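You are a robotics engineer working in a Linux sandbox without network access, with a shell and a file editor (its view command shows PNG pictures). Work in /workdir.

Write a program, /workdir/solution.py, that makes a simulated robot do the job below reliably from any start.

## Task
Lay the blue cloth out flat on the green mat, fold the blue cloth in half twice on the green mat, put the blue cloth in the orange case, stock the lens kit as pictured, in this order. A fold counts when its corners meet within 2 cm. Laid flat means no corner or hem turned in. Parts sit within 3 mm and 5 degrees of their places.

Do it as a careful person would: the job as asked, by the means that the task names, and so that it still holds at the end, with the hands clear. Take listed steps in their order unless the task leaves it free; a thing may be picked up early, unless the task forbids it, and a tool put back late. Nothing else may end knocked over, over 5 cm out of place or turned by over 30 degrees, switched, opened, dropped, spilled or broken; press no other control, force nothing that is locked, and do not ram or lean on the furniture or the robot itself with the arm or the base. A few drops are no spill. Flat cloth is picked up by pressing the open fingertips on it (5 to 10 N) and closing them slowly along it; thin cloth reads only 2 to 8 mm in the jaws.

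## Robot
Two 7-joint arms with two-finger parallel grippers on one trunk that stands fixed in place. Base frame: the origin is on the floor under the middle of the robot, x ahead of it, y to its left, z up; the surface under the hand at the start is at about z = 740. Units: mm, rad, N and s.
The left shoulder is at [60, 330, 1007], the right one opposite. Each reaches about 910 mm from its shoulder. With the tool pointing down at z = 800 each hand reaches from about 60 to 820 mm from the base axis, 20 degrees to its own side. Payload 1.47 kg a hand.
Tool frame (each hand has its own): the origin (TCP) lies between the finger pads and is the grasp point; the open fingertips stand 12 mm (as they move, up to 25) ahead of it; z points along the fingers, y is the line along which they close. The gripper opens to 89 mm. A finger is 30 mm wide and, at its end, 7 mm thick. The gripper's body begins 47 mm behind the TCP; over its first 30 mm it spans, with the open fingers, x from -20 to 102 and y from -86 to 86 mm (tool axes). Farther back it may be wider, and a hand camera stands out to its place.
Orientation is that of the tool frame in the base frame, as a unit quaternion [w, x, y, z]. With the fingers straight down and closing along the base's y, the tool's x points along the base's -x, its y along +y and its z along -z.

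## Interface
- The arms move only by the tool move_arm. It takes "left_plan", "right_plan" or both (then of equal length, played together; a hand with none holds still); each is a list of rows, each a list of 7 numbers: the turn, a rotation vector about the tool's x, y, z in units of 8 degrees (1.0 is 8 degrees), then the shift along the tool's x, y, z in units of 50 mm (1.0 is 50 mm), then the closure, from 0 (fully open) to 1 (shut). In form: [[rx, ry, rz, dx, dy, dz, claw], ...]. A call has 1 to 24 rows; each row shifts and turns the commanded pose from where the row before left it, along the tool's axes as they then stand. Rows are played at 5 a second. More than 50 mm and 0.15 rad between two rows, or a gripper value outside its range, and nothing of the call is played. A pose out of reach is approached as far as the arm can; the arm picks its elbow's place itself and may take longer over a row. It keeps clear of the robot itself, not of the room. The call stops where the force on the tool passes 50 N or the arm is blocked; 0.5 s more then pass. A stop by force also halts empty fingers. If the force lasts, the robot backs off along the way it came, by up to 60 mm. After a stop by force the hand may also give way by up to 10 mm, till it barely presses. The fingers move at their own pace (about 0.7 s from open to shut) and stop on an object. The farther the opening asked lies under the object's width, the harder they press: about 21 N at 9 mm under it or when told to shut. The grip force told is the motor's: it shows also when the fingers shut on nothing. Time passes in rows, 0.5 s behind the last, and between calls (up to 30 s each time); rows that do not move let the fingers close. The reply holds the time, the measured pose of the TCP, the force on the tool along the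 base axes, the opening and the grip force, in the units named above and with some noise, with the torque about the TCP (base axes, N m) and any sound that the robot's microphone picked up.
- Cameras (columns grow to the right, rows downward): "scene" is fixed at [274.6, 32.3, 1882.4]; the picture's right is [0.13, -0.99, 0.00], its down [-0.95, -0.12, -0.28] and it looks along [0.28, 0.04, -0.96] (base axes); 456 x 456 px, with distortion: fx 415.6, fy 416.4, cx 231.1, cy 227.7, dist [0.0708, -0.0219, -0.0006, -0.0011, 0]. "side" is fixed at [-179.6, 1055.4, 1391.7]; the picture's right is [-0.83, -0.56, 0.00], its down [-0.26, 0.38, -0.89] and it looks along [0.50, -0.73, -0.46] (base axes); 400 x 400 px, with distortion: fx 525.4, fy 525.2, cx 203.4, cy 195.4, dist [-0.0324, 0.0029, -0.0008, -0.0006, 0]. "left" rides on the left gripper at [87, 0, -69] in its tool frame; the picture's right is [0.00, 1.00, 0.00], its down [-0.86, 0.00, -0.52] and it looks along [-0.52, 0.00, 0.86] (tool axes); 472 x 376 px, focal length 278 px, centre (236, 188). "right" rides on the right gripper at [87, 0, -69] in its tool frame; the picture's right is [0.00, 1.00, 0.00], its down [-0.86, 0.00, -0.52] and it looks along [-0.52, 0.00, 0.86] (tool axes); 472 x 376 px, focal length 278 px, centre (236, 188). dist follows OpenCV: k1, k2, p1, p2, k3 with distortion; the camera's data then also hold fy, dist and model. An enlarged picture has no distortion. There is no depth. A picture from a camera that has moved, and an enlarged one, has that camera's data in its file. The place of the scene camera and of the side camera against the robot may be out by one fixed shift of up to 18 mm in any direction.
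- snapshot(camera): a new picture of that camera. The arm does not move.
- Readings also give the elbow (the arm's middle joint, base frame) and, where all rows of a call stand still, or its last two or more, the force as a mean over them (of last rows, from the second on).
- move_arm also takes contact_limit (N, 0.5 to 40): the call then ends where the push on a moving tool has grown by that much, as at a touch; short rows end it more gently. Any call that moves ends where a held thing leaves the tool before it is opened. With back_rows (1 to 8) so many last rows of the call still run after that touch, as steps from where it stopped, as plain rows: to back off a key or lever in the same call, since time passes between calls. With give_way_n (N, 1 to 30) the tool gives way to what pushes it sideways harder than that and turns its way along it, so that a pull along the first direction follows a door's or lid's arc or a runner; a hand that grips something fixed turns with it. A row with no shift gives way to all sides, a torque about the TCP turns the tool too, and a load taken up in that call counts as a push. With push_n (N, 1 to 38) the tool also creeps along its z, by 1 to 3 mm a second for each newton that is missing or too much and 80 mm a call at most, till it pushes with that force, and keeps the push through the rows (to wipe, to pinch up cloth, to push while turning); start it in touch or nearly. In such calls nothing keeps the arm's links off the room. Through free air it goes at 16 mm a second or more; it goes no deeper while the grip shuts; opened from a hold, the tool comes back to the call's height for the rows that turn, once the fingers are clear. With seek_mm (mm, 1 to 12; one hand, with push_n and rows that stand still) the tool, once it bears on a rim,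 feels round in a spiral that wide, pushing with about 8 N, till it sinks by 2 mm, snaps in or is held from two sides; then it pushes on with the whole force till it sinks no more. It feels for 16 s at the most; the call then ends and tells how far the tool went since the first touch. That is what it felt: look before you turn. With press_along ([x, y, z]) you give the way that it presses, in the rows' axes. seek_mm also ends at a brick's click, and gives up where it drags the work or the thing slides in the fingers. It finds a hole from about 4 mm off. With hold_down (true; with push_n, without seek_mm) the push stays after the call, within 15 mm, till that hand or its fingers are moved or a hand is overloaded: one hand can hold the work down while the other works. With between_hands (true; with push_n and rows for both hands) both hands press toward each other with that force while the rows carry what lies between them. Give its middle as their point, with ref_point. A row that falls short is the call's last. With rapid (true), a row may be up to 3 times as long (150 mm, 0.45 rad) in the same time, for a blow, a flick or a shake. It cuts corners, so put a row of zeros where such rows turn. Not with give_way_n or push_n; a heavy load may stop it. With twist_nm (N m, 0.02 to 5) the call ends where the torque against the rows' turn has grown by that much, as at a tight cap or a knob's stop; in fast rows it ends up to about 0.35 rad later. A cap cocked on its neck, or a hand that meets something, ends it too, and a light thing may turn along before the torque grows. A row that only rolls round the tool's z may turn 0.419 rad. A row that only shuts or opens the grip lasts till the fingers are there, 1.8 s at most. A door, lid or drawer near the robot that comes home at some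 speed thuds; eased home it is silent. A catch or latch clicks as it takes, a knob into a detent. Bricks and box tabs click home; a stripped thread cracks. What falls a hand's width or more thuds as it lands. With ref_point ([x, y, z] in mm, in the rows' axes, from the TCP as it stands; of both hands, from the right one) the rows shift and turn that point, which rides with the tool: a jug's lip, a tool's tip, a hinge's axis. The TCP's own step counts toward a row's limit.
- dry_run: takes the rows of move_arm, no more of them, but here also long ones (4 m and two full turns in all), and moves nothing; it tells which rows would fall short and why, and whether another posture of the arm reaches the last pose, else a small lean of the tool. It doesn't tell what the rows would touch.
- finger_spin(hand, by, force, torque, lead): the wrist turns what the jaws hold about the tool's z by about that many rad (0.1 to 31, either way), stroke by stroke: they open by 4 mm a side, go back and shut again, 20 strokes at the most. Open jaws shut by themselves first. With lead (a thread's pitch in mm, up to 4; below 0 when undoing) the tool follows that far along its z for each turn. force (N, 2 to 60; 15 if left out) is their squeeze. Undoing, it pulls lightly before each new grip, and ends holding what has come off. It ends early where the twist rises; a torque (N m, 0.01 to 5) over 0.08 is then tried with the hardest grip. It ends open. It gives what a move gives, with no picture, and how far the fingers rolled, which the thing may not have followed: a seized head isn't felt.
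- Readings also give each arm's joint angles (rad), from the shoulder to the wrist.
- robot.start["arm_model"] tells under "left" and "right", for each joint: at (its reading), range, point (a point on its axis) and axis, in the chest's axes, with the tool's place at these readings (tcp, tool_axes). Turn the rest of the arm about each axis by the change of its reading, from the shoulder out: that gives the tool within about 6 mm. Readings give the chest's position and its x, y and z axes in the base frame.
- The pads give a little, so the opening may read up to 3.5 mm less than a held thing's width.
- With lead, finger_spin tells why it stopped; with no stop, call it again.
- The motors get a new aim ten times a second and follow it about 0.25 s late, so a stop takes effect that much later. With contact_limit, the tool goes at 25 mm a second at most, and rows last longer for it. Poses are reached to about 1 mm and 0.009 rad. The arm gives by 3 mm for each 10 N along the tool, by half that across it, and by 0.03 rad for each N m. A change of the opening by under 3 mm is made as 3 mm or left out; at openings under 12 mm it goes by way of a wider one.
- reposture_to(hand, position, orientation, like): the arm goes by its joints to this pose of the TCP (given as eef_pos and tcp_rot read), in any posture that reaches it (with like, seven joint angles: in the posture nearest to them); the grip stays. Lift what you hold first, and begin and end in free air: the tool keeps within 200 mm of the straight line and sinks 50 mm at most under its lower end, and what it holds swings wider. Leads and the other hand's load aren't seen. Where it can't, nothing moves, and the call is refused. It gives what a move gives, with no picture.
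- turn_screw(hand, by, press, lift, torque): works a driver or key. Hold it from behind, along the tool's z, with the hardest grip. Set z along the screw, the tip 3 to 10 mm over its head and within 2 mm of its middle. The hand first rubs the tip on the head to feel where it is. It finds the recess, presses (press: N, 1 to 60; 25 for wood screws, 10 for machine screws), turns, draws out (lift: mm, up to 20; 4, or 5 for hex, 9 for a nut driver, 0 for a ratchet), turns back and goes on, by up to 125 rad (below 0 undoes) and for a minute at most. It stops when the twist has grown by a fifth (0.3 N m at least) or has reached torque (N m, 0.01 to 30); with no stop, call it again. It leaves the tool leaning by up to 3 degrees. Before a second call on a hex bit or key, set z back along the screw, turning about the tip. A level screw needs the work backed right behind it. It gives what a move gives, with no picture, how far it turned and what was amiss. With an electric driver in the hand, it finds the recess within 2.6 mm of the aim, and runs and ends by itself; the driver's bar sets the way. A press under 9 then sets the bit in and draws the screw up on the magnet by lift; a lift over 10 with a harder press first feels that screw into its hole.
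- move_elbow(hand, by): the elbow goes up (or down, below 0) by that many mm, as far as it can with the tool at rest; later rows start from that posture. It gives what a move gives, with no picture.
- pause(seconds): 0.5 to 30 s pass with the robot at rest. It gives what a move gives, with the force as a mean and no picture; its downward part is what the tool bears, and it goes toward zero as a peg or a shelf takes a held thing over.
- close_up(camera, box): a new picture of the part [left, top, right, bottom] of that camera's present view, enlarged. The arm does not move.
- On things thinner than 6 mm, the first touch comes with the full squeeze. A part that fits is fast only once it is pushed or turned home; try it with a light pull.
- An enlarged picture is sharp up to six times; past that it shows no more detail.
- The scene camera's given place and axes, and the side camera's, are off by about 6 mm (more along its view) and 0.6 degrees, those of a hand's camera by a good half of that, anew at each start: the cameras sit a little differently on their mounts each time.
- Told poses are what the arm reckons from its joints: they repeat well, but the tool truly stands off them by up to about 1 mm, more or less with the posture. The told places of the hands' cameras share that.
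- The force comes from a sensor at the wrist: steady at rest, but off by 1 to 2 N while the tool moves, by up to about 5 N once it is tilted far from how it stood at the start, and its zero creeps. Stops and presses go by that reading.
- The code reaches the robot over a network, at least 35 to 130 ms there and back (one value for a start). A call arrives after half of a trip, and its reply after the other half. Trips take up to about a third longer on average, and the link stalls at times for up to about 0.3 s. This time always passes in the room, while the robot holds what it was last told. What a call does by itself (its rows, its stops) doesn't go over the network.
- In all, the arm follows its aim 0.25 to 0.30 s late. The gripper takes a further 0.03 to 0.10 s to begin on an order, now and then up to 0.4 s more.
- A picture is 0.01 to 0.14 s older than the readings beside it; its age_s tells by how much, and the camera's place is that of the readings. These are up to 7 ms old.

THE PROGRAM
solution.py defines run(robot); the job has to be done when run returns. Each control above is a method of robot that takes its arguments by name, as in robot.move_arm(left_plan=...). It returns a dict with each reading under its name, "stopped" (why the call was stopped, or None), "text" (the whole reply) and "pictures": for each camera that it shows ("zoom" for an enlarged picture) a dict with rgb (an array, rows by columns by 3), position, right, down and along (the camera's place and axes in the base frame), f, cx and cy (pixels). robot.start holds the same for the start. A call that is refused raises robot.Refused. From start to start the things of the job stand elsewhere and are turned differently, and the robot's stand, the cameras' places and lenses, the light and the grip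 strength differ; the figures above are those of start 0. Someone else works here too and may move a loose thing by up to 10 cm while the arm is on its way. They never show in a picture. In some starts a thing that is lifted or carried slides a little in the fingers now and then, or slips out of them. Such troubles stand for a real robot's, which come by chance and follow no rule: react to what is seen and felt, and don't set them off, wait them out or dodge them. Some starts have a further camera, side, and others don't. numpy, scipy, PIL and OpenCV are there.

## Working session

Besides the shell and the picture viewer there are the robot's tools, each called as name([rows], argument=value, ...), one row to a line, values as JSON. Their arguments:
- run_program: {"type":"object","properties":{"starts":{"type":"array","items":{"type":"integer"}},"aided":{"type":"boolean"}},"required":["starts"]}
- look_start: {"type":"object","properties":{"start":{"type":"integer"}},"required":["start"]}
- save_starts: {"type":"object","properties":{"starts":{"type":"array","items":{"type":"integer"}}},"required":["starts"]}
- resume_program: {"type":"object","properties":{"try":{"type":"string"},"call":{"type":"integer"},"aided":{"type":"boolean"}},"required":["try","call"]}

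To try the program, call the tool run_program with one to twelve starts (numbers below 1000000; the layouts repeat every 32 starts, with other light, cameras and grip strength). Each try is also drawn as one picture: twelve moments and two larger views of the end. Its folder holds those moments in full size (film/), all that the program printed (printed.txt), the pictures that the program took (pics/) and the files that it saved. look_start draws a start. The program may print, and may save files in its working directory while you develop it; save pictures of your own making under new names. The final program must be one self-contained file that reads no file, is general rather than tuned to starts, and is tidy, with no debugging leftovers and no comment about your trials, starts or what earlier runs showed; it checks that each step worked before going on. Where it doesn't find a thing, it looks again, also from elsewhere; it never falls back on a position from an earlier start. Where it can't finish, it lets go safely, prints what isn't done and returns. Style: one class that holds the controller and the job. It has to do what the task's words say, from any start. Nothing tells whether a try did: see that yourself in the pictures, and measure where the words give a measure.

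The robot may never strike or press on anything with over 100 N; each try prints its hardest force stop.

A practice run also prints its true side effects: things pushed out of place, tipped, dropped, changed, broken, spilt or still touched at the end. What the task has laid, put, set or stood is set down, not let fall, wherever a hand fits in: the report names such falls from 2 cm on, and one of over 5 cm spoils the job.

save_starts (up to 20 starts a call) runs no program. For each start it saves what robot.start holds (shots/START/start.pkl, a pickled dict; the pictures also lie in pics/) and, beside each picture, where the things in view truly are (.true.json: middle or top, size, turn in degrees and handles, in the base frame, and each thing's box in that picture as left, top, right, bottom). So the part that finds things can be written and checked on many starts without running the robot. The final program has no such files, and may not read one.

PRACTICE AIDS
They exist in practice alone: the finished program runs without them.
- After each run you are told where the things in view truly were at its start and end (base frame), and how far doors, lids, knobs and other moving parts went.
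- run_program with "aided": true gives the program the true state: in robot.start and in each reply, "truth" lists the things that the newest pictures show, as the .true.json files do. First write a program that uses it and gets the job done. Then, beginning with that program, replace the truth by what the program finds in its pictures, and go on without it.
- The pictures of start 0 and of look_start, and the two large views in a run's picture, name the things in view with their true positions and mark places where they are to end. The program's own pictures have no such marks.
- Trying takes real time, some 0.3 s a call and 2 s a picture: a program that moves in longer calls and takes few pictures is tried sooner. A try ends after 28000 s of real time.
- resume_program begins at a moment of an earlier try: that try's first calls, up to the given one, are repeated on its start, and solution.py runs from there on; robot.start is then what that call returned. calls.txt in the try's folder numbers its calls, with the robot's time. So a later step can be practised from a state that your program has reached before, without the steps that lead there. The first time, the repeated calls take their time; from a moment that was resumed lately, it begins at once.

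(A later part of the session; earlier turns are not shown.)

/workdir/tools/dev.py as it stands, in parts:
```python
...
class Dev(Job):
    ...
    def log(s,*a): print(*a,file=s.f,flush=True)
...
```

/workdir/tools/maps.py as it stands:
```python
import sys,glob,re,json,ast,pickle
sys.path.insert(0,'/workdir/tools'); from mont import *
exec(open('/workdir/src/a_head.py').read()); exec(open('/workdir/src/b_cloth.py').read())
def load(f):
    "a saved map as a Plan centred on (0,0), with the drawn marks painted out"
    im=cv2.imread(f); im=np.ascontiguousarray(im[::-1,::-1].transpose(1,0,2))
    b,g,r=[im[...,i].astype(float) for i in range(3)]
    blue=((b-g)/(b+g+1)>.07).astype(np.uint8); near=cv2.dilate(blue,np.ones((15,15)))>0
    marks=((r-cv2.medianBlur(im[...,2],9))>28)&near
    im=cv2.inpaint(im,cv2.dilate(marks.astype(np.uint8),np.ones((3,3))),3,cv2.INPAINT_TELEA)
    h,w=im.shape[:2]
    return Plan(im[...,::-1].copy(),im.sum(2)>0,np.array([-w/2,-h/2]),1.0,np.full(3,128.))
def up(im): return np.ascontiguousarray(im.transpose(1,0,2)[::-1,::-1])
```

```bash
cd /workdir; for s in 43 44 45 46 50; do echo == $s; sed -n '/## fold_once/,/## seat/p' runs/099_start$s/log.txt | grep -E '^## |close_up|snapshot' | grep -v -E 'fold_|put_in|take_easy' | sed 's/Frame(centre=array//; s/np.float64//g; s/, /,/g; s/angle=(\(-\?[0-9]*\)[.0-9]*)/\1/' | cut -c1-150 | grep -v -E 'snapshot|close_up'; done; cat tools/t_looks.py
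```

```text
== 43
## TELL Handling the cloth: the left hand did not get to [626. 160. 818.].
## LOOK open 0.51 gaps [8,12,282,290,293,301] sides [150.0,305.0] gap 7 area 0.49 [1] top 11.0
## corners [[-72,-151,5],[-73,-140,11],[-73,150,4],[-74,143,1]] ([503.6, 65.6]),angle=-15.731008893644443) case [-192.1 -228.7]
## note ([570.8, 46.7]),angle=-16.72517667695938) -151.06 -150.11 -25.32
## note clamp 29.0
## LOOK open 0.27 gaps [4,8,11,11,12,14] sides [156.0,152.0] gap 10 area 0.25 [2] top 17.0
## corners [[-71,75,4],[-79,66,1],[-70,72,1],[-72,61,1]] ([520.6,143.6]),angle=-18.304516942058356) case [-271.5 -220.9]
## LOOK open 0.25 gaps [4,11,11,11,12,14] sides [151.0,150.0] gap 12 area 0.24 [2] top 37.0
## corners [[-62,64,37],[-66,63,35],[-54,69,31],[-58,58,28]] ([ 689.6,-166.7]),angle=11.976462422944905) case [ 16.  -17.1]
## seat
== 44
## LOOK open 0.51 gaps [3,22,283,287,294,297] sides [149.0,298.0] gap 10 area 0.48 [1] top 16.0
## corners [[-70,149,6],[-70,146,5],[-65,-148,-4],[-61,-138,16]] ([448.4, 64.8]),angle=-15.328995575167255) case [-378.8 -147.5]
## note ([518.4, 47.1]),angle=-16.348107414080815) -149.69 -148.28 -26.46
## note clamp 36.0
## LOOK open 0.27 gaps [7,9,15,22,25,30] sides [160.0,149.0] gap 14 area 0.26 [2] top 22.0
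## corners [[-63,75,4],[-66,70,1],[-53,67,22],[-74,65,1]] ([459.3,139.3]),angle=-19.496174892328213) case [-452.  -129.6]
== 45
## LOOK open 0.52 gaps [9,20,283,291,296,303] sides [149.0,306.0] gap 12 area 0.49 [1] top 15.0
## corners [[-69,152,7],[-70,-139,1],[-54,-151,2],[-71,144,3]] ([398.4, 60.7]),angle=-16.048432605185724) case [-247.4 -193.5]
## note ([465.7, 41. ]),angle=-17.213449657273827) -152.08 -144.95 -32.46
## note clamp 23.0
## LOOK open 0.28 gaps [13,19,19,19,28,35] sides [159.0,165.0] gap 21 area 0.27 [2] top 18.0
## corners [[-62,83,8],[-72,80,1],[-41,64,7],[-60,65,2]] ([407.7,138. ]),angle=-17.650931542136497) case [-325.2 -190.5]
## LOOK open 0.27 gaps [8,12,19,28,33,34] sides [161.0,161.0] gap 18 area 0.26 [2] top 26.0
## corners [[-67,76,23],[-73,74,17],[-44,56,11],[-71,65,8]] ([ 572.3,-188.5]),angle=-12.85764764648436) case [-14.2  -0. ]
## seat
== 46
## LOOK open 0.52 gaps [10,11,285,293,294,303] sides [150.0,305.0] gap 7 area 0.49 [1] top 11.0
## corners [[-75,-154,2],[-75,-144,6],[-73,150,6],[-77,141,1]] ([455.6, 60.3]),angle=-15.97040215938852) case [-483.  -264.6]
## note ([521.2, 38.5]),angle=-17.18809953638815) -149.88 -147.88 -25.63
## note clamp 23.0
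## LOOK open 0.26 gaps [3,5,7,9,13,15] sides [152.0,149.0] gap 8 area 0.25 [2] top 15.0
## corners [[-71,71,4],[-76,63,2],[-73,70,1],[-79,58,1]] ([472.1,135.7]),angle=-22.000266295144385) case [-560.  -258.7]
## LOOK open 0.26 gaps [3,4,5,5,7,10] sides [148.0,151.0] gap 11 area 0.24 [2] top 25.0
## corners [[-69,70,7],[-72,70,6],[-69,74,6],[-74,66,5]] ([ 649.2,-458.7]),angle=-6.597715346601866) case [ 2.1 -1.9]
## seat
== 50
## LOOK open 0.51 gaps [4,5,287,290,292,295] sides [150.0,298.0] gap 7 area 0.49 [1] top 8.0
## corners [[-70,148,2],[-70,143,1],[-67,-147,-4],[-67,-145,0]] ([448.1, 72.4]),angle=-16.325429224688165) case [-238.  -230.6]
## note ([519.2, 53.3]),angle=-16.322346254683012) -149.0 -151.61 -25.51
## note clamp 25.0
## LOOK open 0.26 gaps [5,9,9,10,11,12] sides [158.0,149.0] gap 9 area 0.25 [2] top 20.0
## corners [[-65,69,1],[-67,60,1],[-72,70,7],[-75,68,3]] ([464.4,151.1]),angle=-19.18251562638831) case [-318.1 -223.5]
## LOOK open 0.25 gaps [4,9,13,14,14,15] sides [152.0,153.0] gap 16 area 0.24 [2] top 41.0
## corners [[-48,72,30],[-51,65,26],[-49,63,41],[-53,65,40]] ([ 624.3,-208.7]),angle=12.119432191302835) case [ 19.1 -19.9]
## seat
exec(open('/workdir/tools/maps.py').read())
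ims=[];L=[]; per=int(sys.argv[1])
for spec in sys.argv[2:]:
    run,s,a=spec.split(':'); d=glob.glob('runs/%s_start%s'%(run,s))[0]; lines=open(d+'/log.txt').read().split('\n'); k=0
    for f in sorted(glob.glob(d+'/v*.jpg'),key=lambda f:int(f.split('/')[-1].split('_')[1])):
        n=int(f.split('/')[-1].split('_')[1])
        if n<int(a) or k>=per: continue
        i=[j for j,l in enumerate(lines) if l.startswith('%d '%n)][0]; nxt=[l.split()[2 if 'note' in l else 1][:7] for l in lines[i+2:i+14] if l.startswith('##')][:1]
        C=re.search(r'(\[\[.*\]\])',lines[i]); z=[c[2]-740 for c in ast.literal_eval(C[1])] if C else ''
        ims.append((lambda im:im[im.shape[0]//2-240:im.shape[0]//2+230,im.shape[0]//2-235:im.shape[0]//2+235])(cv2.imread(f))); L.append('%s:%d %s %s'%(s,n,*(nxt or ['']),str(z).replace(' ',''))); k+=1
    for _ in range(per-k): ims.append(np.zeros((9,9,3),np.uint8)); L.append('')
cv2.imwrite('view/a.png',montage(ims,per,L,(1960//per,1960//per)))
```

```bash
cd /workdir; for f in runs/08[5-9]_*/log.txt runs/09[0-9]_*/log.txt; do grep -A1 '## LOOK' $f | grep -B1 '## corners' | grep -v '^--' | paste - - | awk -v f=$(echo $f | cut -c6-17) '{print f, $0}'; done | grep  'area 0.[45]' | sed 's/## LOOK open //; s/## corners//; s/Frame(centre=array.*//; s/np.float64//g; s/, /,/g' | cut -c1-220 | tail -40; python3 - <<'EOF'
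exec(open('/workdir/tools/maps.py').read())
ims=[];L=[]
for s in (43,44,45,46,50):
    d=f'runs/099_start{s}'; lines=open(d+'/log.txt').read().split('\n'); i0=[i for i,l in enumerate(lines) if l.startswith('## fold_once')][0]; n0=int([l for l in lines[i0:] if l[:1].isdigit()][0].split()[0])
    fs=[f for f in sorted(glob.glob(d+'/v*look_at*.jpg'),key=lambda f:int(f.split('/')[-1].split('_')[1])) if int(f.split('/')[-1].split('_')[1])>n0][:3]
    for f in fs:
        im=cv2.imread(f); b,g,r=[im[...,i].astype(int) for i in range(3)]; m=cv2.morphologyEx(((b-g>25)&(b-r>50)).astype(np.uint8),cv2.MORPH_OPEN,np.ones((9,9))); y,x=np.argwhere(m).mean(0).astype(int)
        ims.append(cv2.resize(cv2.getRectSubPix(im,(340,240),(float(x),float(y))),None,fx=1.15,fy=1.15)); L.append(str(s))
    ims+=[ims[0]*0]*(3-len(fs))
cv2.imwrite('view/a.png',np.hstack([np.vstack(ims[i:i+3]) for i in range(0,15,3)]))
EOF
```

```text
085_start13/ 0.50 gaps [9,13,287,289,296,298] sides [148.0,300.0] gap 8 area 0.48 [1] top 15.0	 [[-72,150,1],[-73,141,1],[-69,-148,0],[-57,-146,4]] 
085_start2/l 0.51 gaps [8,8,287,295,296,304] sides [150.0,304.0] gap 8 area 0.49 [1] top 12.0	 [[-70,152,1],[-72,143,1],[-68,-152,-3],[-71,-144,-2]] 
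093_start17/ 0.52 gaps [6,14,289,292,296,298] sides [150.0,301.0] gap 6 area 0.50 [1] top 13.0	 [[-70,-148,0],[-69,-141,13],[-67,151,5],[-72,148,1]] 
093_start20/ 0.50 gaps [1,2,287,287,288,288] sides [150.0,296.0] gap 6 area 0.48 [1] top 11.0	 [[-68,-141,11],[-67,-142,10],[-69,147,1],[-70,147,3]] 
093_start21/ 0.51 gaps [1,9,292,292,296,296] sides [150.0,298.0] gap 5 area 0.48 [1] top 11.0	 [[-71,-148,4],[-71,-148,3],[-71,148,5],[-65,144,11]] 
093_start22/ 0.51 gaps [8,10,288,292,298,302] sides [151.0,306.0] gap 7 area 0.50 [1] top 14.0	 [[-72,-154,1],[-72,-144,2],[-68,149,3],[-75,145,4]] 
095_start41/ 0.51 gaps [2,5,293,294,295,296] sides [148.0,298.0] gap 5 area 0.48 [1] top 8.0	 [[-73,-148,1],[-70,147,1],[-70,149,2],[-68,-146,2]] 
095_start51/ 0.51 gaps [5,9,285,289,290,294] sides [149.0,300.0] gap 5 area 0.49 [1] top 11.0	 [[-70,-146,-1],[-71,-143,8],[-69,148,11],[-69,143,9]] 
099_start43/ 0.51 gaps [8,12,282,290,293,301] sides [150.0,305.0] gap 7 area 0.49 [1] top 11.0	 [[-72,-151,5],[-73,-140,11],[-73,150,4],[-74,143,1]] 
099_start44/ 0.51 gaps [3,22,283,287,294,297] sides [149.0,298.0] gap 10 area 0.48 [1] top 16.0	 [[-70,149,6],[-70,146,5],[-65,-148,-4],[-61,-138,16]] 
099_start45/ 0.52 gaps [9,20,283,291,296,303] sides [149.0,306.0] gap 12 area 0.49 [1] top 15.0	 [[-69,152,7],[-70,-139,1],[-54,-151,2],[-71,144,3]] 
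099_start46/ 0.52 gaps [10,11,285,293,294,303] sides [150.0,305.0] gap 7 area 0.49 [1] top 11.0	 [[-75,-154,2],[-75,-144,6],[-73,150,6],[-77,141,1]] 
099_start50/ 0.51 gaps [4,5,287,290,292,295] sides [150.0,298.0] gap 7 area 0.49 [1] top 8.0	 [[-70,148,2],[-70,143,1],[-67,-147,-4],[-67,-145,0]] 
```

View /workdir/view/a.png

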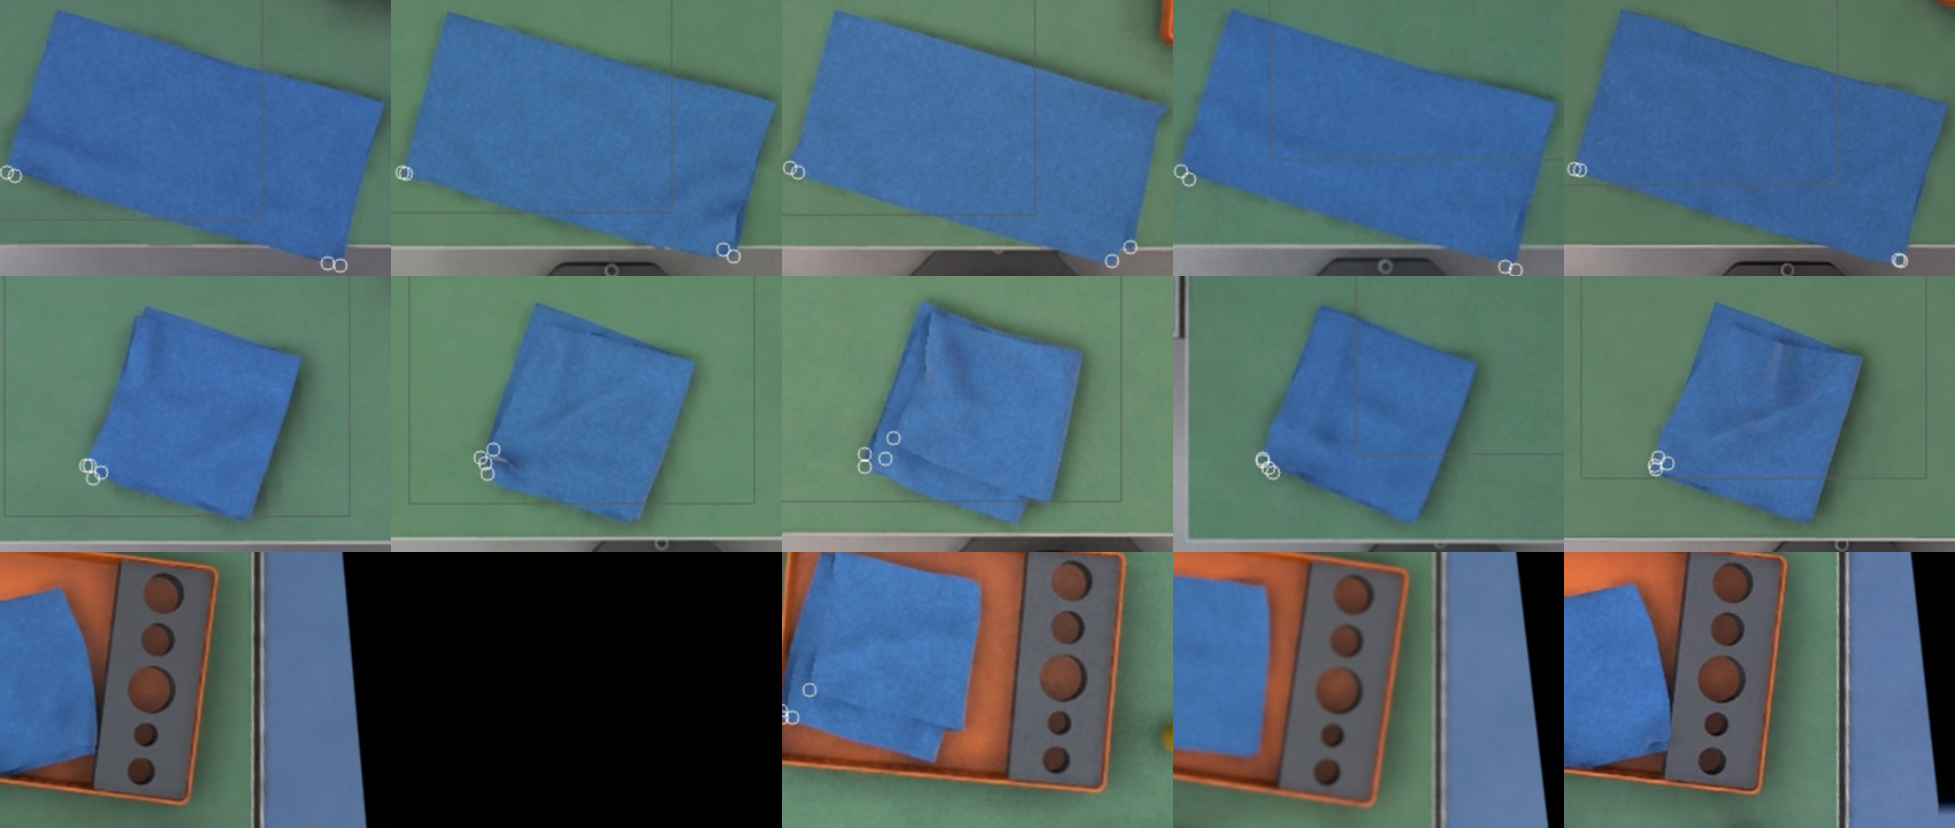

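```bash
cd /workdir; for s in 50 46; do sed -n '/## put_in_case/,/## seat/p' runs/099_start$s/log.txt | cut -c1-150 | grep -v -E 'park|overview' | head -30; done; python3 - <<'EOF'
exec(open('/workdir/tools/maps.py').read())
ims=[]
for r,s in (('099',43),('099',50),('099',46),('099',45),('095',41),('093',21),('093',17),('093',20)):
    d=f'runs/{r}_start{s}'; lines=open(d+'/log.txt').read().split('\n'); i0=[i for i,l in enumerate(lines) if l.startswith('## put_in')][0]; n0=int([l for l in lines[i0:] if l[:1].isdigit()][0].split()[0])
    f=[f for f in sorted(glob.glob(d+'/v*look_at*.jpg'),key=lambda f:int(f.split('/')[-1].split('_')[1])) if int(f.split('/')[-1].split('_')[1])>n0][0]
    ims.append(cv2.imread(f)[180:480,170:530])
cv2.imwrite('view/a.png',np.vstack([np.hstack(ims[i:i+4]) for i in (0,4)]))
EOF
```

```text
## put_in_case
165 snapshot [[426, 238, 741], [421, 230, 741], [419, 241, 747], [416, 240, 743]] 0.26 760.0
166 t403 move<put_in_case<pack_cloth R[476, 126, 130, 26, 0, 0] F[0, 0, 0] w88.7 q[0.4, 0.7, 0.6, -0.4, 0.6] 
168 snapshot [[426, 238, 741], [421, 230, 741], [419, 241, 747], [416, 240, 743]] 0.26 760.0
169 t406 move<touch_down<pinch R[503, 66, 25, 26, 0, 4] F[0, 0, 0] w54.9 q[0.2, 0.7, 0.6, -0.4, 0.5] 
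170 t408 feel<touch_down<pinch R[504, 65, 0, 26, 0, 4] F[0, 0, 0] w54.9 q[0.2, 0.8, 0.6, -0.5, 0.5] stopped in row 4 (right hand): the force on the to
171 t412 pinch<scoop<put_in_case R[495, 90, 2, 26, 0, 4] F[1, -1, 6] w3.1 q[0.3, 0.8, 0.6, -0.5, 0.6] 
172 t413 move<pinch<scoop R[492, 89, 20, 26, 0, 4] F[-1, 2, 0] w3.1 q[0.3, 0.8, 0.6, -0.4, 0.6] 
173 t419 move<put_in_case<pack_cloth R[607, -106, 82, 30, 0, 0] F[0, 0, 0] w3.1 q[-0.1, 0.6, 0.6, -0.4, 0.1] 
174 t423 move<put_in_case<pack_cloth R[691, -248, 16, 30, 0, 0] F[0, 0, 0] w3.1 q[-0.2, 0.8, 0.5, -0.4, -0.2] 
175 t424 set_jaws<slip_off<put_in_case R[690, -248, 15, 30, 0, 0] F[0, 0, 0] w23.9 q[-0.2, 0.8, 0.5, -0.4, -0.2] 
176 t426 move<slip_off<put_in_case R[689, -248, 61, 30, 0, 0] F[0, 0, 0] w23.9 q[-0.2, 0.8, 0.5, -0.4, -0.2] 
177 t426 move<put_cloth_down<free_hands R[689, -247, 130, 30, 0, 0] F[0, 0, 0] w23.9 q[-0.2, 0.7, 0.5, -0.4, -0.2] 
178 t430 move<look_down<look_at_cloth R[583, -191, 458, 0, 19, 0] F[0, 0, 0] w88.7 q[-0.2, 0.1, 0.6, -0.2, 0.3] 
180 close_up [[562, -148, 770], [561, -156, 766], [563, -157, 781], [559, -156, 780]] 0.25 781.0
## LOOK open 0.25 gaps [4, 9, 13, 14, 14, 15] sides [152.0, 153.0] gap 16 area 0.24 [2] top 41.0
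## corners [[-48, 72, 30], [-51, 65, 26], [-49, 63, 41], [-53, 65, 40]] Frame(centre=array([ 624.3, -208.7]), angle=12.119432191302835) case [ 19.1 -1
## seat
## put_in_case
192 snapshot [[433, 228, 744], [425, 223, 742], [431, 228, 741], [421, 219, 741]] 0.26 755.0
193 t439 move<put_in_case<pack_cloth R[482, 111, 130, 23, 0, 0] F[0, 0, 0] w88.7 q[0.2, 0.7, 0.9, -0.6, 0.8] 
195 snapshot [[433, 228, 744], [425, 223, 742], [431, 228, 741], [421, 219, 741]] 0.26 755.0
196 t443 move<touch_down<pinch R[501, 52, 24, 23, 0, 4] F[0, 0, 0] w54.8 q[-0.0, 0.8, 0.9, -0.7, 0.7] 
197 t445 feel<touch_down<pinch R[501, 52, -1, 23, 0, 4] F[0, 0, 1] w54.8 q[-0.0, 0.9, 0.8, -0.7, 0.7] stopped in row 4 (right hand): the force on the 
198 t448 pinch<scoop<put_in_case R[492, 76, 2, 23, 0, 4] F[2, -2, 6] w4.9 q[0.1, 0.9, 0.8, -0.7, 0.8] 
199 t449 move<pinch<scoop R[489, 77, 20, 23, 0, 4] F[0, 0, 0] w4.9 q[0.0, 0.8, 0.8, -0.7, 0.8] 
200 t455 move<put_in_case<pack_cloth R[537, -153, 81, 13, 0, 0] F[0, 0, 0] w4.9 q[-0.5, 0.5, 1.0, -0.5, 0.5] 
201 t460 move<put_in_case<pack_cloth R[634, -418, 83, 23, 0, 0] F[0, 0, 0] w4.9 q[-0.8, 0.7, 0.8, -0.6, -0.2] 
202 t463 move<put_in_case<pack_cloth R[695, -515, 17, 28, 0, 0] F[0, 0, 1] w4.9 q[-0.7, 1.0, 0.7, -0.7, -0.5] 
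203 t464 set_jaws<slip_off<put_in_case R[695, -515, 17, 28, 0, 0] F[0, 0, 0] w24.1 q[-0.7, 1.0, 0.7, -0.7, -0.4] 
204 t466 move<slip_off<put_in_case R[695, -514, 61, 28, 0, 0] F[0, 0, 0] w24.1 q[-0.7, 0.9, 0.7, -0.6, -0.5] 
205 t467 move<put_cloth_down<free_hands R[694, -515, 130, 28, 0, 0] F[0, 0, 0] w24.1 q[-0.7, 0.9, 0.8, -0.6, -0.5] 
206 t470 move<look_down<look_at_cloth R[589, -456, 460, 0, 19, 0] F[0, 0, 0] w88.7 q[-1.1, 0.1, 1.0, -0.0, -0.2] 
208 close_up [[589, -381, 747], [586, -381, 746], [589, -377, 746], [583, -385, 745]] 0.26 765.0
## LOOK open 0.26 gaps [3, 4, 5, 5, 7, 10] sides [148.0, 151.0] gap 11 area 0.24 [2] top 25.0
## corners [[-69, 70, 7], [-72, 70, 6], [-69, 74, 6], [-74, 66, 5]] Frame(centre=array([ 649.2, -458.7]), angle=-6.597715346601866) case [ 2.1 -1.9]
## seat
```

View /workdir/view/a.png

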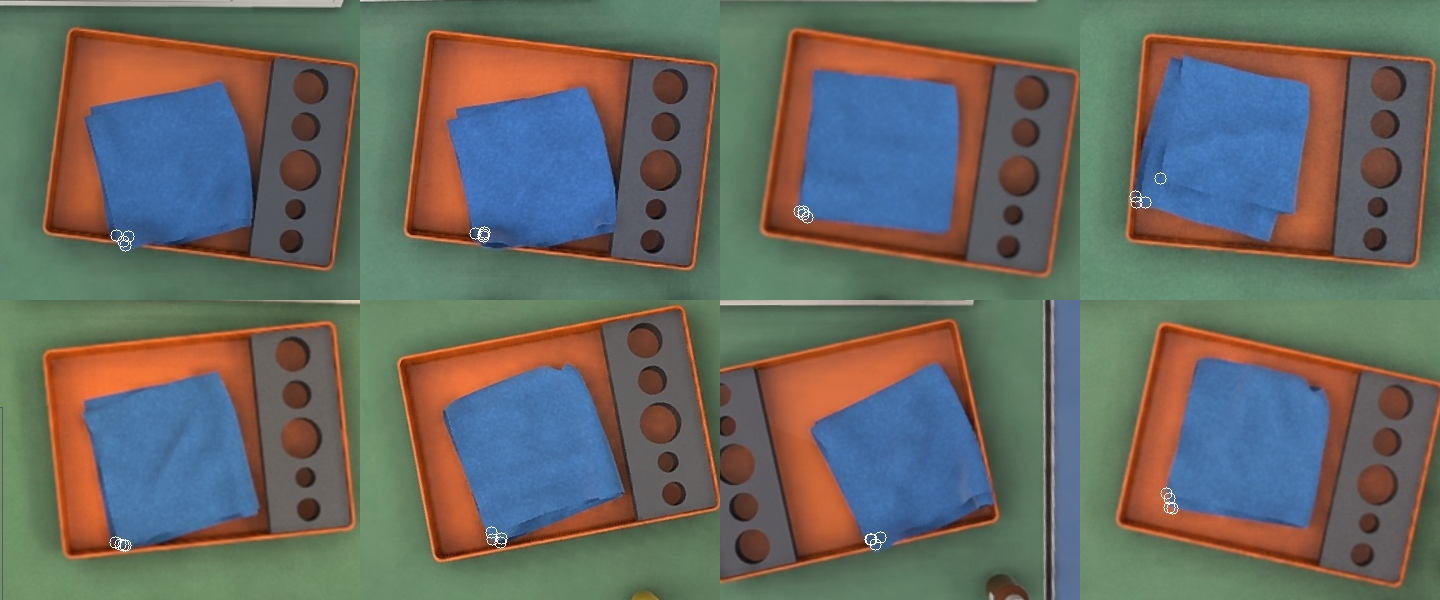

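```bash
cd /workdir && ls && wc -l src/*.py tools/*.py && cat src/i_fold.py
```

```text
exp.py
pics
runs
shots
solution.py
src
src_077
src_089
src_092
src_094
src_095
start0
tools
view
   339 src/a_head.py
   192 src/b_cloth.py
   174 src/c_kit.py
   158 src/e_job.py
   182 src/f_look.py
   259 src/g_parts.py
   319 src/h_cloth.py
   221 src/i_fold.py
   111 tools/base.py
     7 tools/cm.py
    11 tools/data.py
   128 tools/dev.py
    44 tools/exp_book_edge.py
    37 tools/exp_collect.py
    29 tools/exp_drop.py
    21 tools/exp_edgegrab.py
    17 tools/exp_fold1_edge.py
    15 tools/exp_fold1_over.py
    23 tools/exp_fold2_drape.py
     4 tools/exp_full.py
    20 tools/exp_kit.py
    29 tools/exp_knock.py
    28 tools/exp_tab.py
    20 tools/kin.py
    27 tools/layouts.py
    63 tools/lib.py
    13 tools/maps.py
    19 tools/mont.py
   168 tools/old_lib.py
    21 tools/t_area.py
    53 tools/t_bundle.py
     8 tools/t_c.py
     8 tools/t_case.py
    33 tools/t_col.py
    15 tools/t_corners.py
    19 tools/t_drawn.py
    24 tools/t_fall.py
    27 tools/t_finger.py
    18 tools/t_flat.py
    16 tools/t_hem.py
    11 tools/t_hem2.py
    22 tools/t_hole.py
    16 tools/t_kit.py
    12 tools/t_looks.py
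    25 tools/t_plan.py
    13 tools/t_r.py
    15 tools/t_regrip.py
    27 tools/t_regrip2.py
    28 tools/t_regrip3.py
    25 tools/t_room.py
    20 tools/t_slide.py
    14 tools/t_unf.py
    14 tools/t_w.py
    10 tools/t_work.py
    17 tools/vis.py
  3189 total

    # ------------------------------------------------------------------------------ folding

    def toe_pose(self, ahead, side, height):
        """The pose at the brink for the open right hand, leaning toward the table, with its lower fingertip at that place."""
        forward, up = self.TOE_SPAN / 2 * heading(self.TOE_LEAN)
        return rolled_pose(self.brink.at(ahead + forward, side), height + up, 0, self.TOE_LEAN, -90)

    def feel_brink(self):
        """Find the table's front edge with a fingertip."""
        side = 15 - CLOTH_SIDE / 2
        self.opening["right"] = self.TOE_SPAN
        self.park("left")
        self.move(step=30, right=self.way_to("right", self.toe_pose(-35, side, -26)))
        goal = self.toe_pose(20, side, -26)
        if not self.feel("right", goal, 2.5, step=4):
            raise Trouble("the fingertip did not meet the table's edge")
        self.brink = Frame(self.brink.at(18 + self.pose("right")[0] - goal[0], 0), 0)
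        self.move(step=30, right=[self.toe_pose(-25, side, height) for height in (-26, 130)])

    def clamp_overhang(self, side):
        """Slip the right hand's lower finger under the cloth that overhangs the brink, and shut the upper one on it."""
        self.opening["right"] = self.TOE_SPAN
        self.move(right=self.way_to("right", self.toe_pose(-35, side, 10)))
        self.move(step=10, right=[self.toe_pose(ahead, side, -30) for ahead in (-35, -2)])
        self.move(step=5, right=[self.toe_pose(-2, side, -5), self.toe_pose(1, side, 3)])
        rows = []
        for opening in np.linspace(self.TOE_SPAN, 0, 11)[1:]:
            self.opening["right"] = opening
            rows.append(self.row("right", shift=(0, self.TOE_SPAN / 20, 0)))
        self.play({"right": rows + [self.row("right")] * 3})
        self.note("clamp", 10 * self.width("right"))
        if self.width("right") < self.BOTH_HEMS:
            self.opening["right"] = self.TOE_SPAN
            self.move(step=10, right=[self.toe_pose(1, side, 3), self.toe_pose(-45, side, -8)])
            raise Trouble("the fingers did not get both corners")

    def scoop(self, hand, edge, inward, depth, tilt=0):
        """Take an edge of the cloth: one finger presses that far inside it, and the other sweeps the edge up to it."""
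        span = depth + 10
        yaw = nearest(bearing(inward) + 90, 0, 180)
        pose = tip_pose(edge + (depth - span / 2) * inward, 0, yaw, tilt, 4 * np.sign(heading(yaw + 90) @ inward))
        self.pinch(span, 25, span / 2 * inward, **{hand: pose})

    def fold_once(self, cloth):
        """Lift the flat cloth by its middle line, and lay it down with one end of its hems over the table's edge."""
        square, sides, poses = cloth.frame(self.work.angle), {hand: 128 * left for hand, left in SIDE.items()}, {}
        self.opening.update({hand: FULL_OPENING for hand in HANDS})
        self.move(**{hand: self.way_to(hand, self.reaching(hand, square.at(0, side), 150, square.angle + 90))
                     for hand, side in sides.items()})
        for hand, side in sides.items():
            below = self.cloth_below(hand)
            far, near = (below.edge(square, 0, sign, side - 8 * SIDE[hand]) for sign in (FAR, NEAR))
            hem = below.edge(square, 1, SIDE[hand], 0)
            if abs(far + near) > 30 or abs(hem - side) > 40:
                raise Trouble("the cloth does not lie where it did")
            middle = (far + near) / 2 if abs(far - near - CLOTH_SIDE) < 8 else 0
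            poses[hand] = self.reaching(hand, square.at(middle, hem - 22 * SIDE[hand]), 0, square.angle + 90)
        self.pinch(**poses)
        sides = {hand: left * dist(*map(tip_of, poses.values())) / 2 for hand, left in SIDE.items()}
        self.move(step=20, **{hand: self.raised(hand, 150) for hand in HANDS})
        self.carry(self.brink, sides, [(-25, 160, 0), (-25, 75, 0)], 25)
        self.carry(self.strip_place(self.brink), sides, [(60, 70, 20), (102, 52, 30), (134, 18, 32)], 15)
        self.cloth_place = self.brink.at(80, 0)
        self.slip_off(*HANDS)

    def measure_strip(self, cloth):
        """The middle of the once folded cloth's crease, and how far its ends lie from there."""
        rough = cloth.frame(self.SLANT)
        self.move(left=self.way_to("left", tip_pose(rough.at(50, 0), 150, rough.angle)))
        below = self.cloth_below("left")
        crease = [rough.at(below.edge(rough, 0, FAR, side), side) for side in (-90, 90)]
        strip = Frame(np.mean(crease, 0), bearing(crease[1] - crease[0]) - 90)
        right, left = (below.edge(strip, 1, sign, -100) for sign in (-1, 1))
        if abs(left - right - CLOTH_SIDE) > 14 or dist(strip.at(-CLOTH_SIDE / 4, 0), rough.centre) > 25:
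            raise Trouble("the cloth does not lie where it did")
        strip = Frame(strip.at(0, (left + right) / 2), strip.angle)
        return strip, (right - left) / 2, below.edge(strip, 1, -1, -25)

    def fold_again(self, cloth):
        """Take the folded cloth's right end by both its corners, and turn it over onto the left end."""
        strip, hem_end, crease_end = self.measure_strip(cloth)
        overhang, side = self.brink.local(strip.at(-CLOTH_SIDE / 2, hem_end))
        self.note(strip, hem_end, crease_end, overhang)
        if not -42 < overhang < -13:
            raise Trouble("the corner does not lie just over the table's edge")
        self.move(left=self.way_to("left", self.reaching("left", strip.at(30, -60), 190, strip.angle)))
        self.clamp_overhang(side + 9)
        tilt = self.lean_for("left", strip.angle, strip.at(-20, crease_end), strip.at(-20, -crease_end))[0]
        self.scoop("left", strip.at(-20, crease_end), strip.left, 30, tilt)
        corner, crease = strip.local(self.brink.at(1, side + 9)), np.array([-20, crease_end + 30])
        facing = next((facing for facing in (strip.angle, 0, 10) if reach_margin(
            "right", rolled_pose(strip.at(*corner * [1, -1]), 14, facing, self.TOE_LEAN, 90)) > 20), 20)
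        # The share of the way, the height, the right wrist's roll and the left hand's lean. The top half is laid
        # a little toward the hems, because towing draws it back.
        stations = [(0.02, 25, -75, 0), (0.16, 65, -40, 0), (0.32, 90, -15, 5), (0.5, 100, 0, 10),
                    (0.68, 85, 20, 20), (0.85, 55, 55, 28), (0.97, 28, 80, 30), (1.012, 14, 90, 30)]
        self.move(step=15,
                  right=[rolled_pose(strip.at(*corner * [1, 1 - 2 * share] - [4.5 * share, 0]), height, share * facing, self.TOE_LEAN, turn)
                         for share, height, turn, _ in stations],
                  left=[tip_pose(strip.at(*crease * [1, 1 - 2 * share]), height, strip.angle, tilt, -lean)
                        for share, height, _, lean in stations])
        self.check_hold(*HANDS)
        self.cloth_place, self.spine_side = strip.at(-CLOTH_SIDE / 4, CLOTH_SIDE / 4), strip.angle - 90
        self.slip_off(*HANDS)

    def put_in_case(self, cloth):
        """Tow the folded cloth by its closed corner over the case's rim and down into its compartment.

        Pulled along that diagonal, all four layers trail alike and their corners stay together.
        """
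        piece = cloth.frame(self.spine_side)
        self.park("left")
        self.search_case([self.overview("right", self.case.centre[1])])

        def poses(corner, tilt):
            return [tip_pose(place.centre, height, place.angle + 90, tilt) for place, height in self.course(corner)]

        corner = Frame(piece.at(CLOTH_SIDE / 4, CLOTH_SIDE / 4), piece.angle + 45)
        tilt = next((tilt for tilt in range(0, 40, 4) if min(reach_margin("right", pose) for pose in poses(corner, tilt)) > 25), 40)
        self.move(right=self.way_to("right", tip_pose(piece.at(20, 20), 130, corner.angle + 90, tilt)))
        below = self.cloth_below("right")
        if dist(below.frame(piece.angle).centre, piece.centre) > 15:
            raise Trouble("the cloth does not lie where it did")
        corner = Frame(piece.at(below.edge(piece, 0, FAR, 40), below.edge(piece, 1, 1, 40)), corner.angle)
        self.scoop("right", corner.centre, -corner.ahead, self.BITE, tilt)
        self.move(step=16, right=poses(corner, tilt)[1:])
        self.check_hold("right")
        self.cloth_place = self.compartment().centre
        self.slip_off("right")

    def lies_on_mat(self, cloth):
        x, y = cloth.outline.T
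        return x.min() > self.front + 3 and y.max() < self.left_edge - 3 and self.case.outside(cloth.outline, *CASE_HALF).min() > 0

    def lies_in_case(self, cloth):
        return self.compartment().outside(cloth.outline, 106, 106).max() < 0

    def pack_cloth(self):
        """Look at the cloth and take it one step further, till it lies folded in the case."""
        folds, setbacks, done = 0, 0, []
        for _ in range(120):
            try:
                cloth = self.look_at_cloth()
                if folds and not cloth.is_folded(folds):
                    folds = int(folds == 2 and cloth.is_folded(1))
                if folds == 2 and self.lies_in_case(cloth):
                    return
                if setbacks > 1:
                    folds, done = 0, ["stuck"]
                if folds == 2 and self.case.outside(cloth.outline, *CASE_HALF).min() < 0:
                    folds = 0
                if folds == 2:
                    self.put_in_case(cloth)
                elif folds == 1:
                    folds = 2
                    self.fold_again(cloth)
                elif cloth.is_flat(min(done.count("smoothed"), 5)) and self.lies_on_mat(cloth) and setbacks < 2:
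                    folds, done = 1, []
                    self.fold_once(cloth)
                else:
                    go = self.open_cloth(cloth, done)
                    done = [] if go == "gathered" else done + [go]
                setbacks = 0
            except Trouble as trouble:
                self.tell(f"Handling the cloth: {trouble}.")
                setbacks += 1
                if setbacks > 8:
                    raise
            self.free_hands()
        raise Trouble("the cloth did not get folded and into the case")

    # ------------------------------------------------------------------------------ the whole job

    def prepare(self):
        """Get to know the cameras and the table, and clear the room that the cloth needs."""
        for hand in HANDS:
            self.take_easy_posture(hand)
        for hand in HANDS:
            self.calibrate(hand)
        cloth = self.survey()
        self.cloth_place, self.work, self.brink = cloth.centre, self.choose_work_place(), self.choose_brink()
        self.make_room(cloth)
        self.feel_brink()

    def inspect(self):
        """Look into the case once more, and seat again what does not sit in its hole."""
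        for _ in range(2):
            view = self.look_down("right", self.case.at(HOLE_ROW, 0), 330, azimuth("right", self.case.centre))
            loose = [part for part in PARTS if not self.is_seated(part, view)]
            if not loose:
                break
            self.stock(loose)
        self.cloth_place = self.compartment().centre
        cloth = self.look_at_cloth()
        if not (cloth.is_folded(2) and self.lies_in_case(cloth)):
            raise Trouble("the cloth no longer lies folded in the case")

    def run(self):
        steps = [("clearing room for the cloth", self.prepare), ("laying out, folding and packing the cloth", self.pack_cloth),
                 ("stocking the lens kit", self.stock), ("the last check", self.inspect)]
        try:
            while steps:
                steps[0][1]()
                del steps[0]
            print("The cloth lies folded in the case, and the lens kit is stocked.")
        except Trouble as trouble:
            print(f"Stopped because {trouble}. Not done: {'; '.join(name for name, _ in steps)}.")
        self.withdraw()

    def withdraw(self):
        """Lower whatever a hand still holds till it rests, let go, and take the hands clear."""
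        for hand in HANDS:
            with suppress(Trouble):
                pose = self.pose(hand)
                if self.opening[hand] == 0 and self.width(hand) > 0.7:
                    self.feel(hand, lifted(pose, TABLE - tip_of(pose)[2]), 3)
                    self.set_jaws(**{hand: min(self.width(hand) + 25, FULL_OPENING)})
        for hand in HANDS:
            with suppress(Trouble):
                self.park(hand)
```

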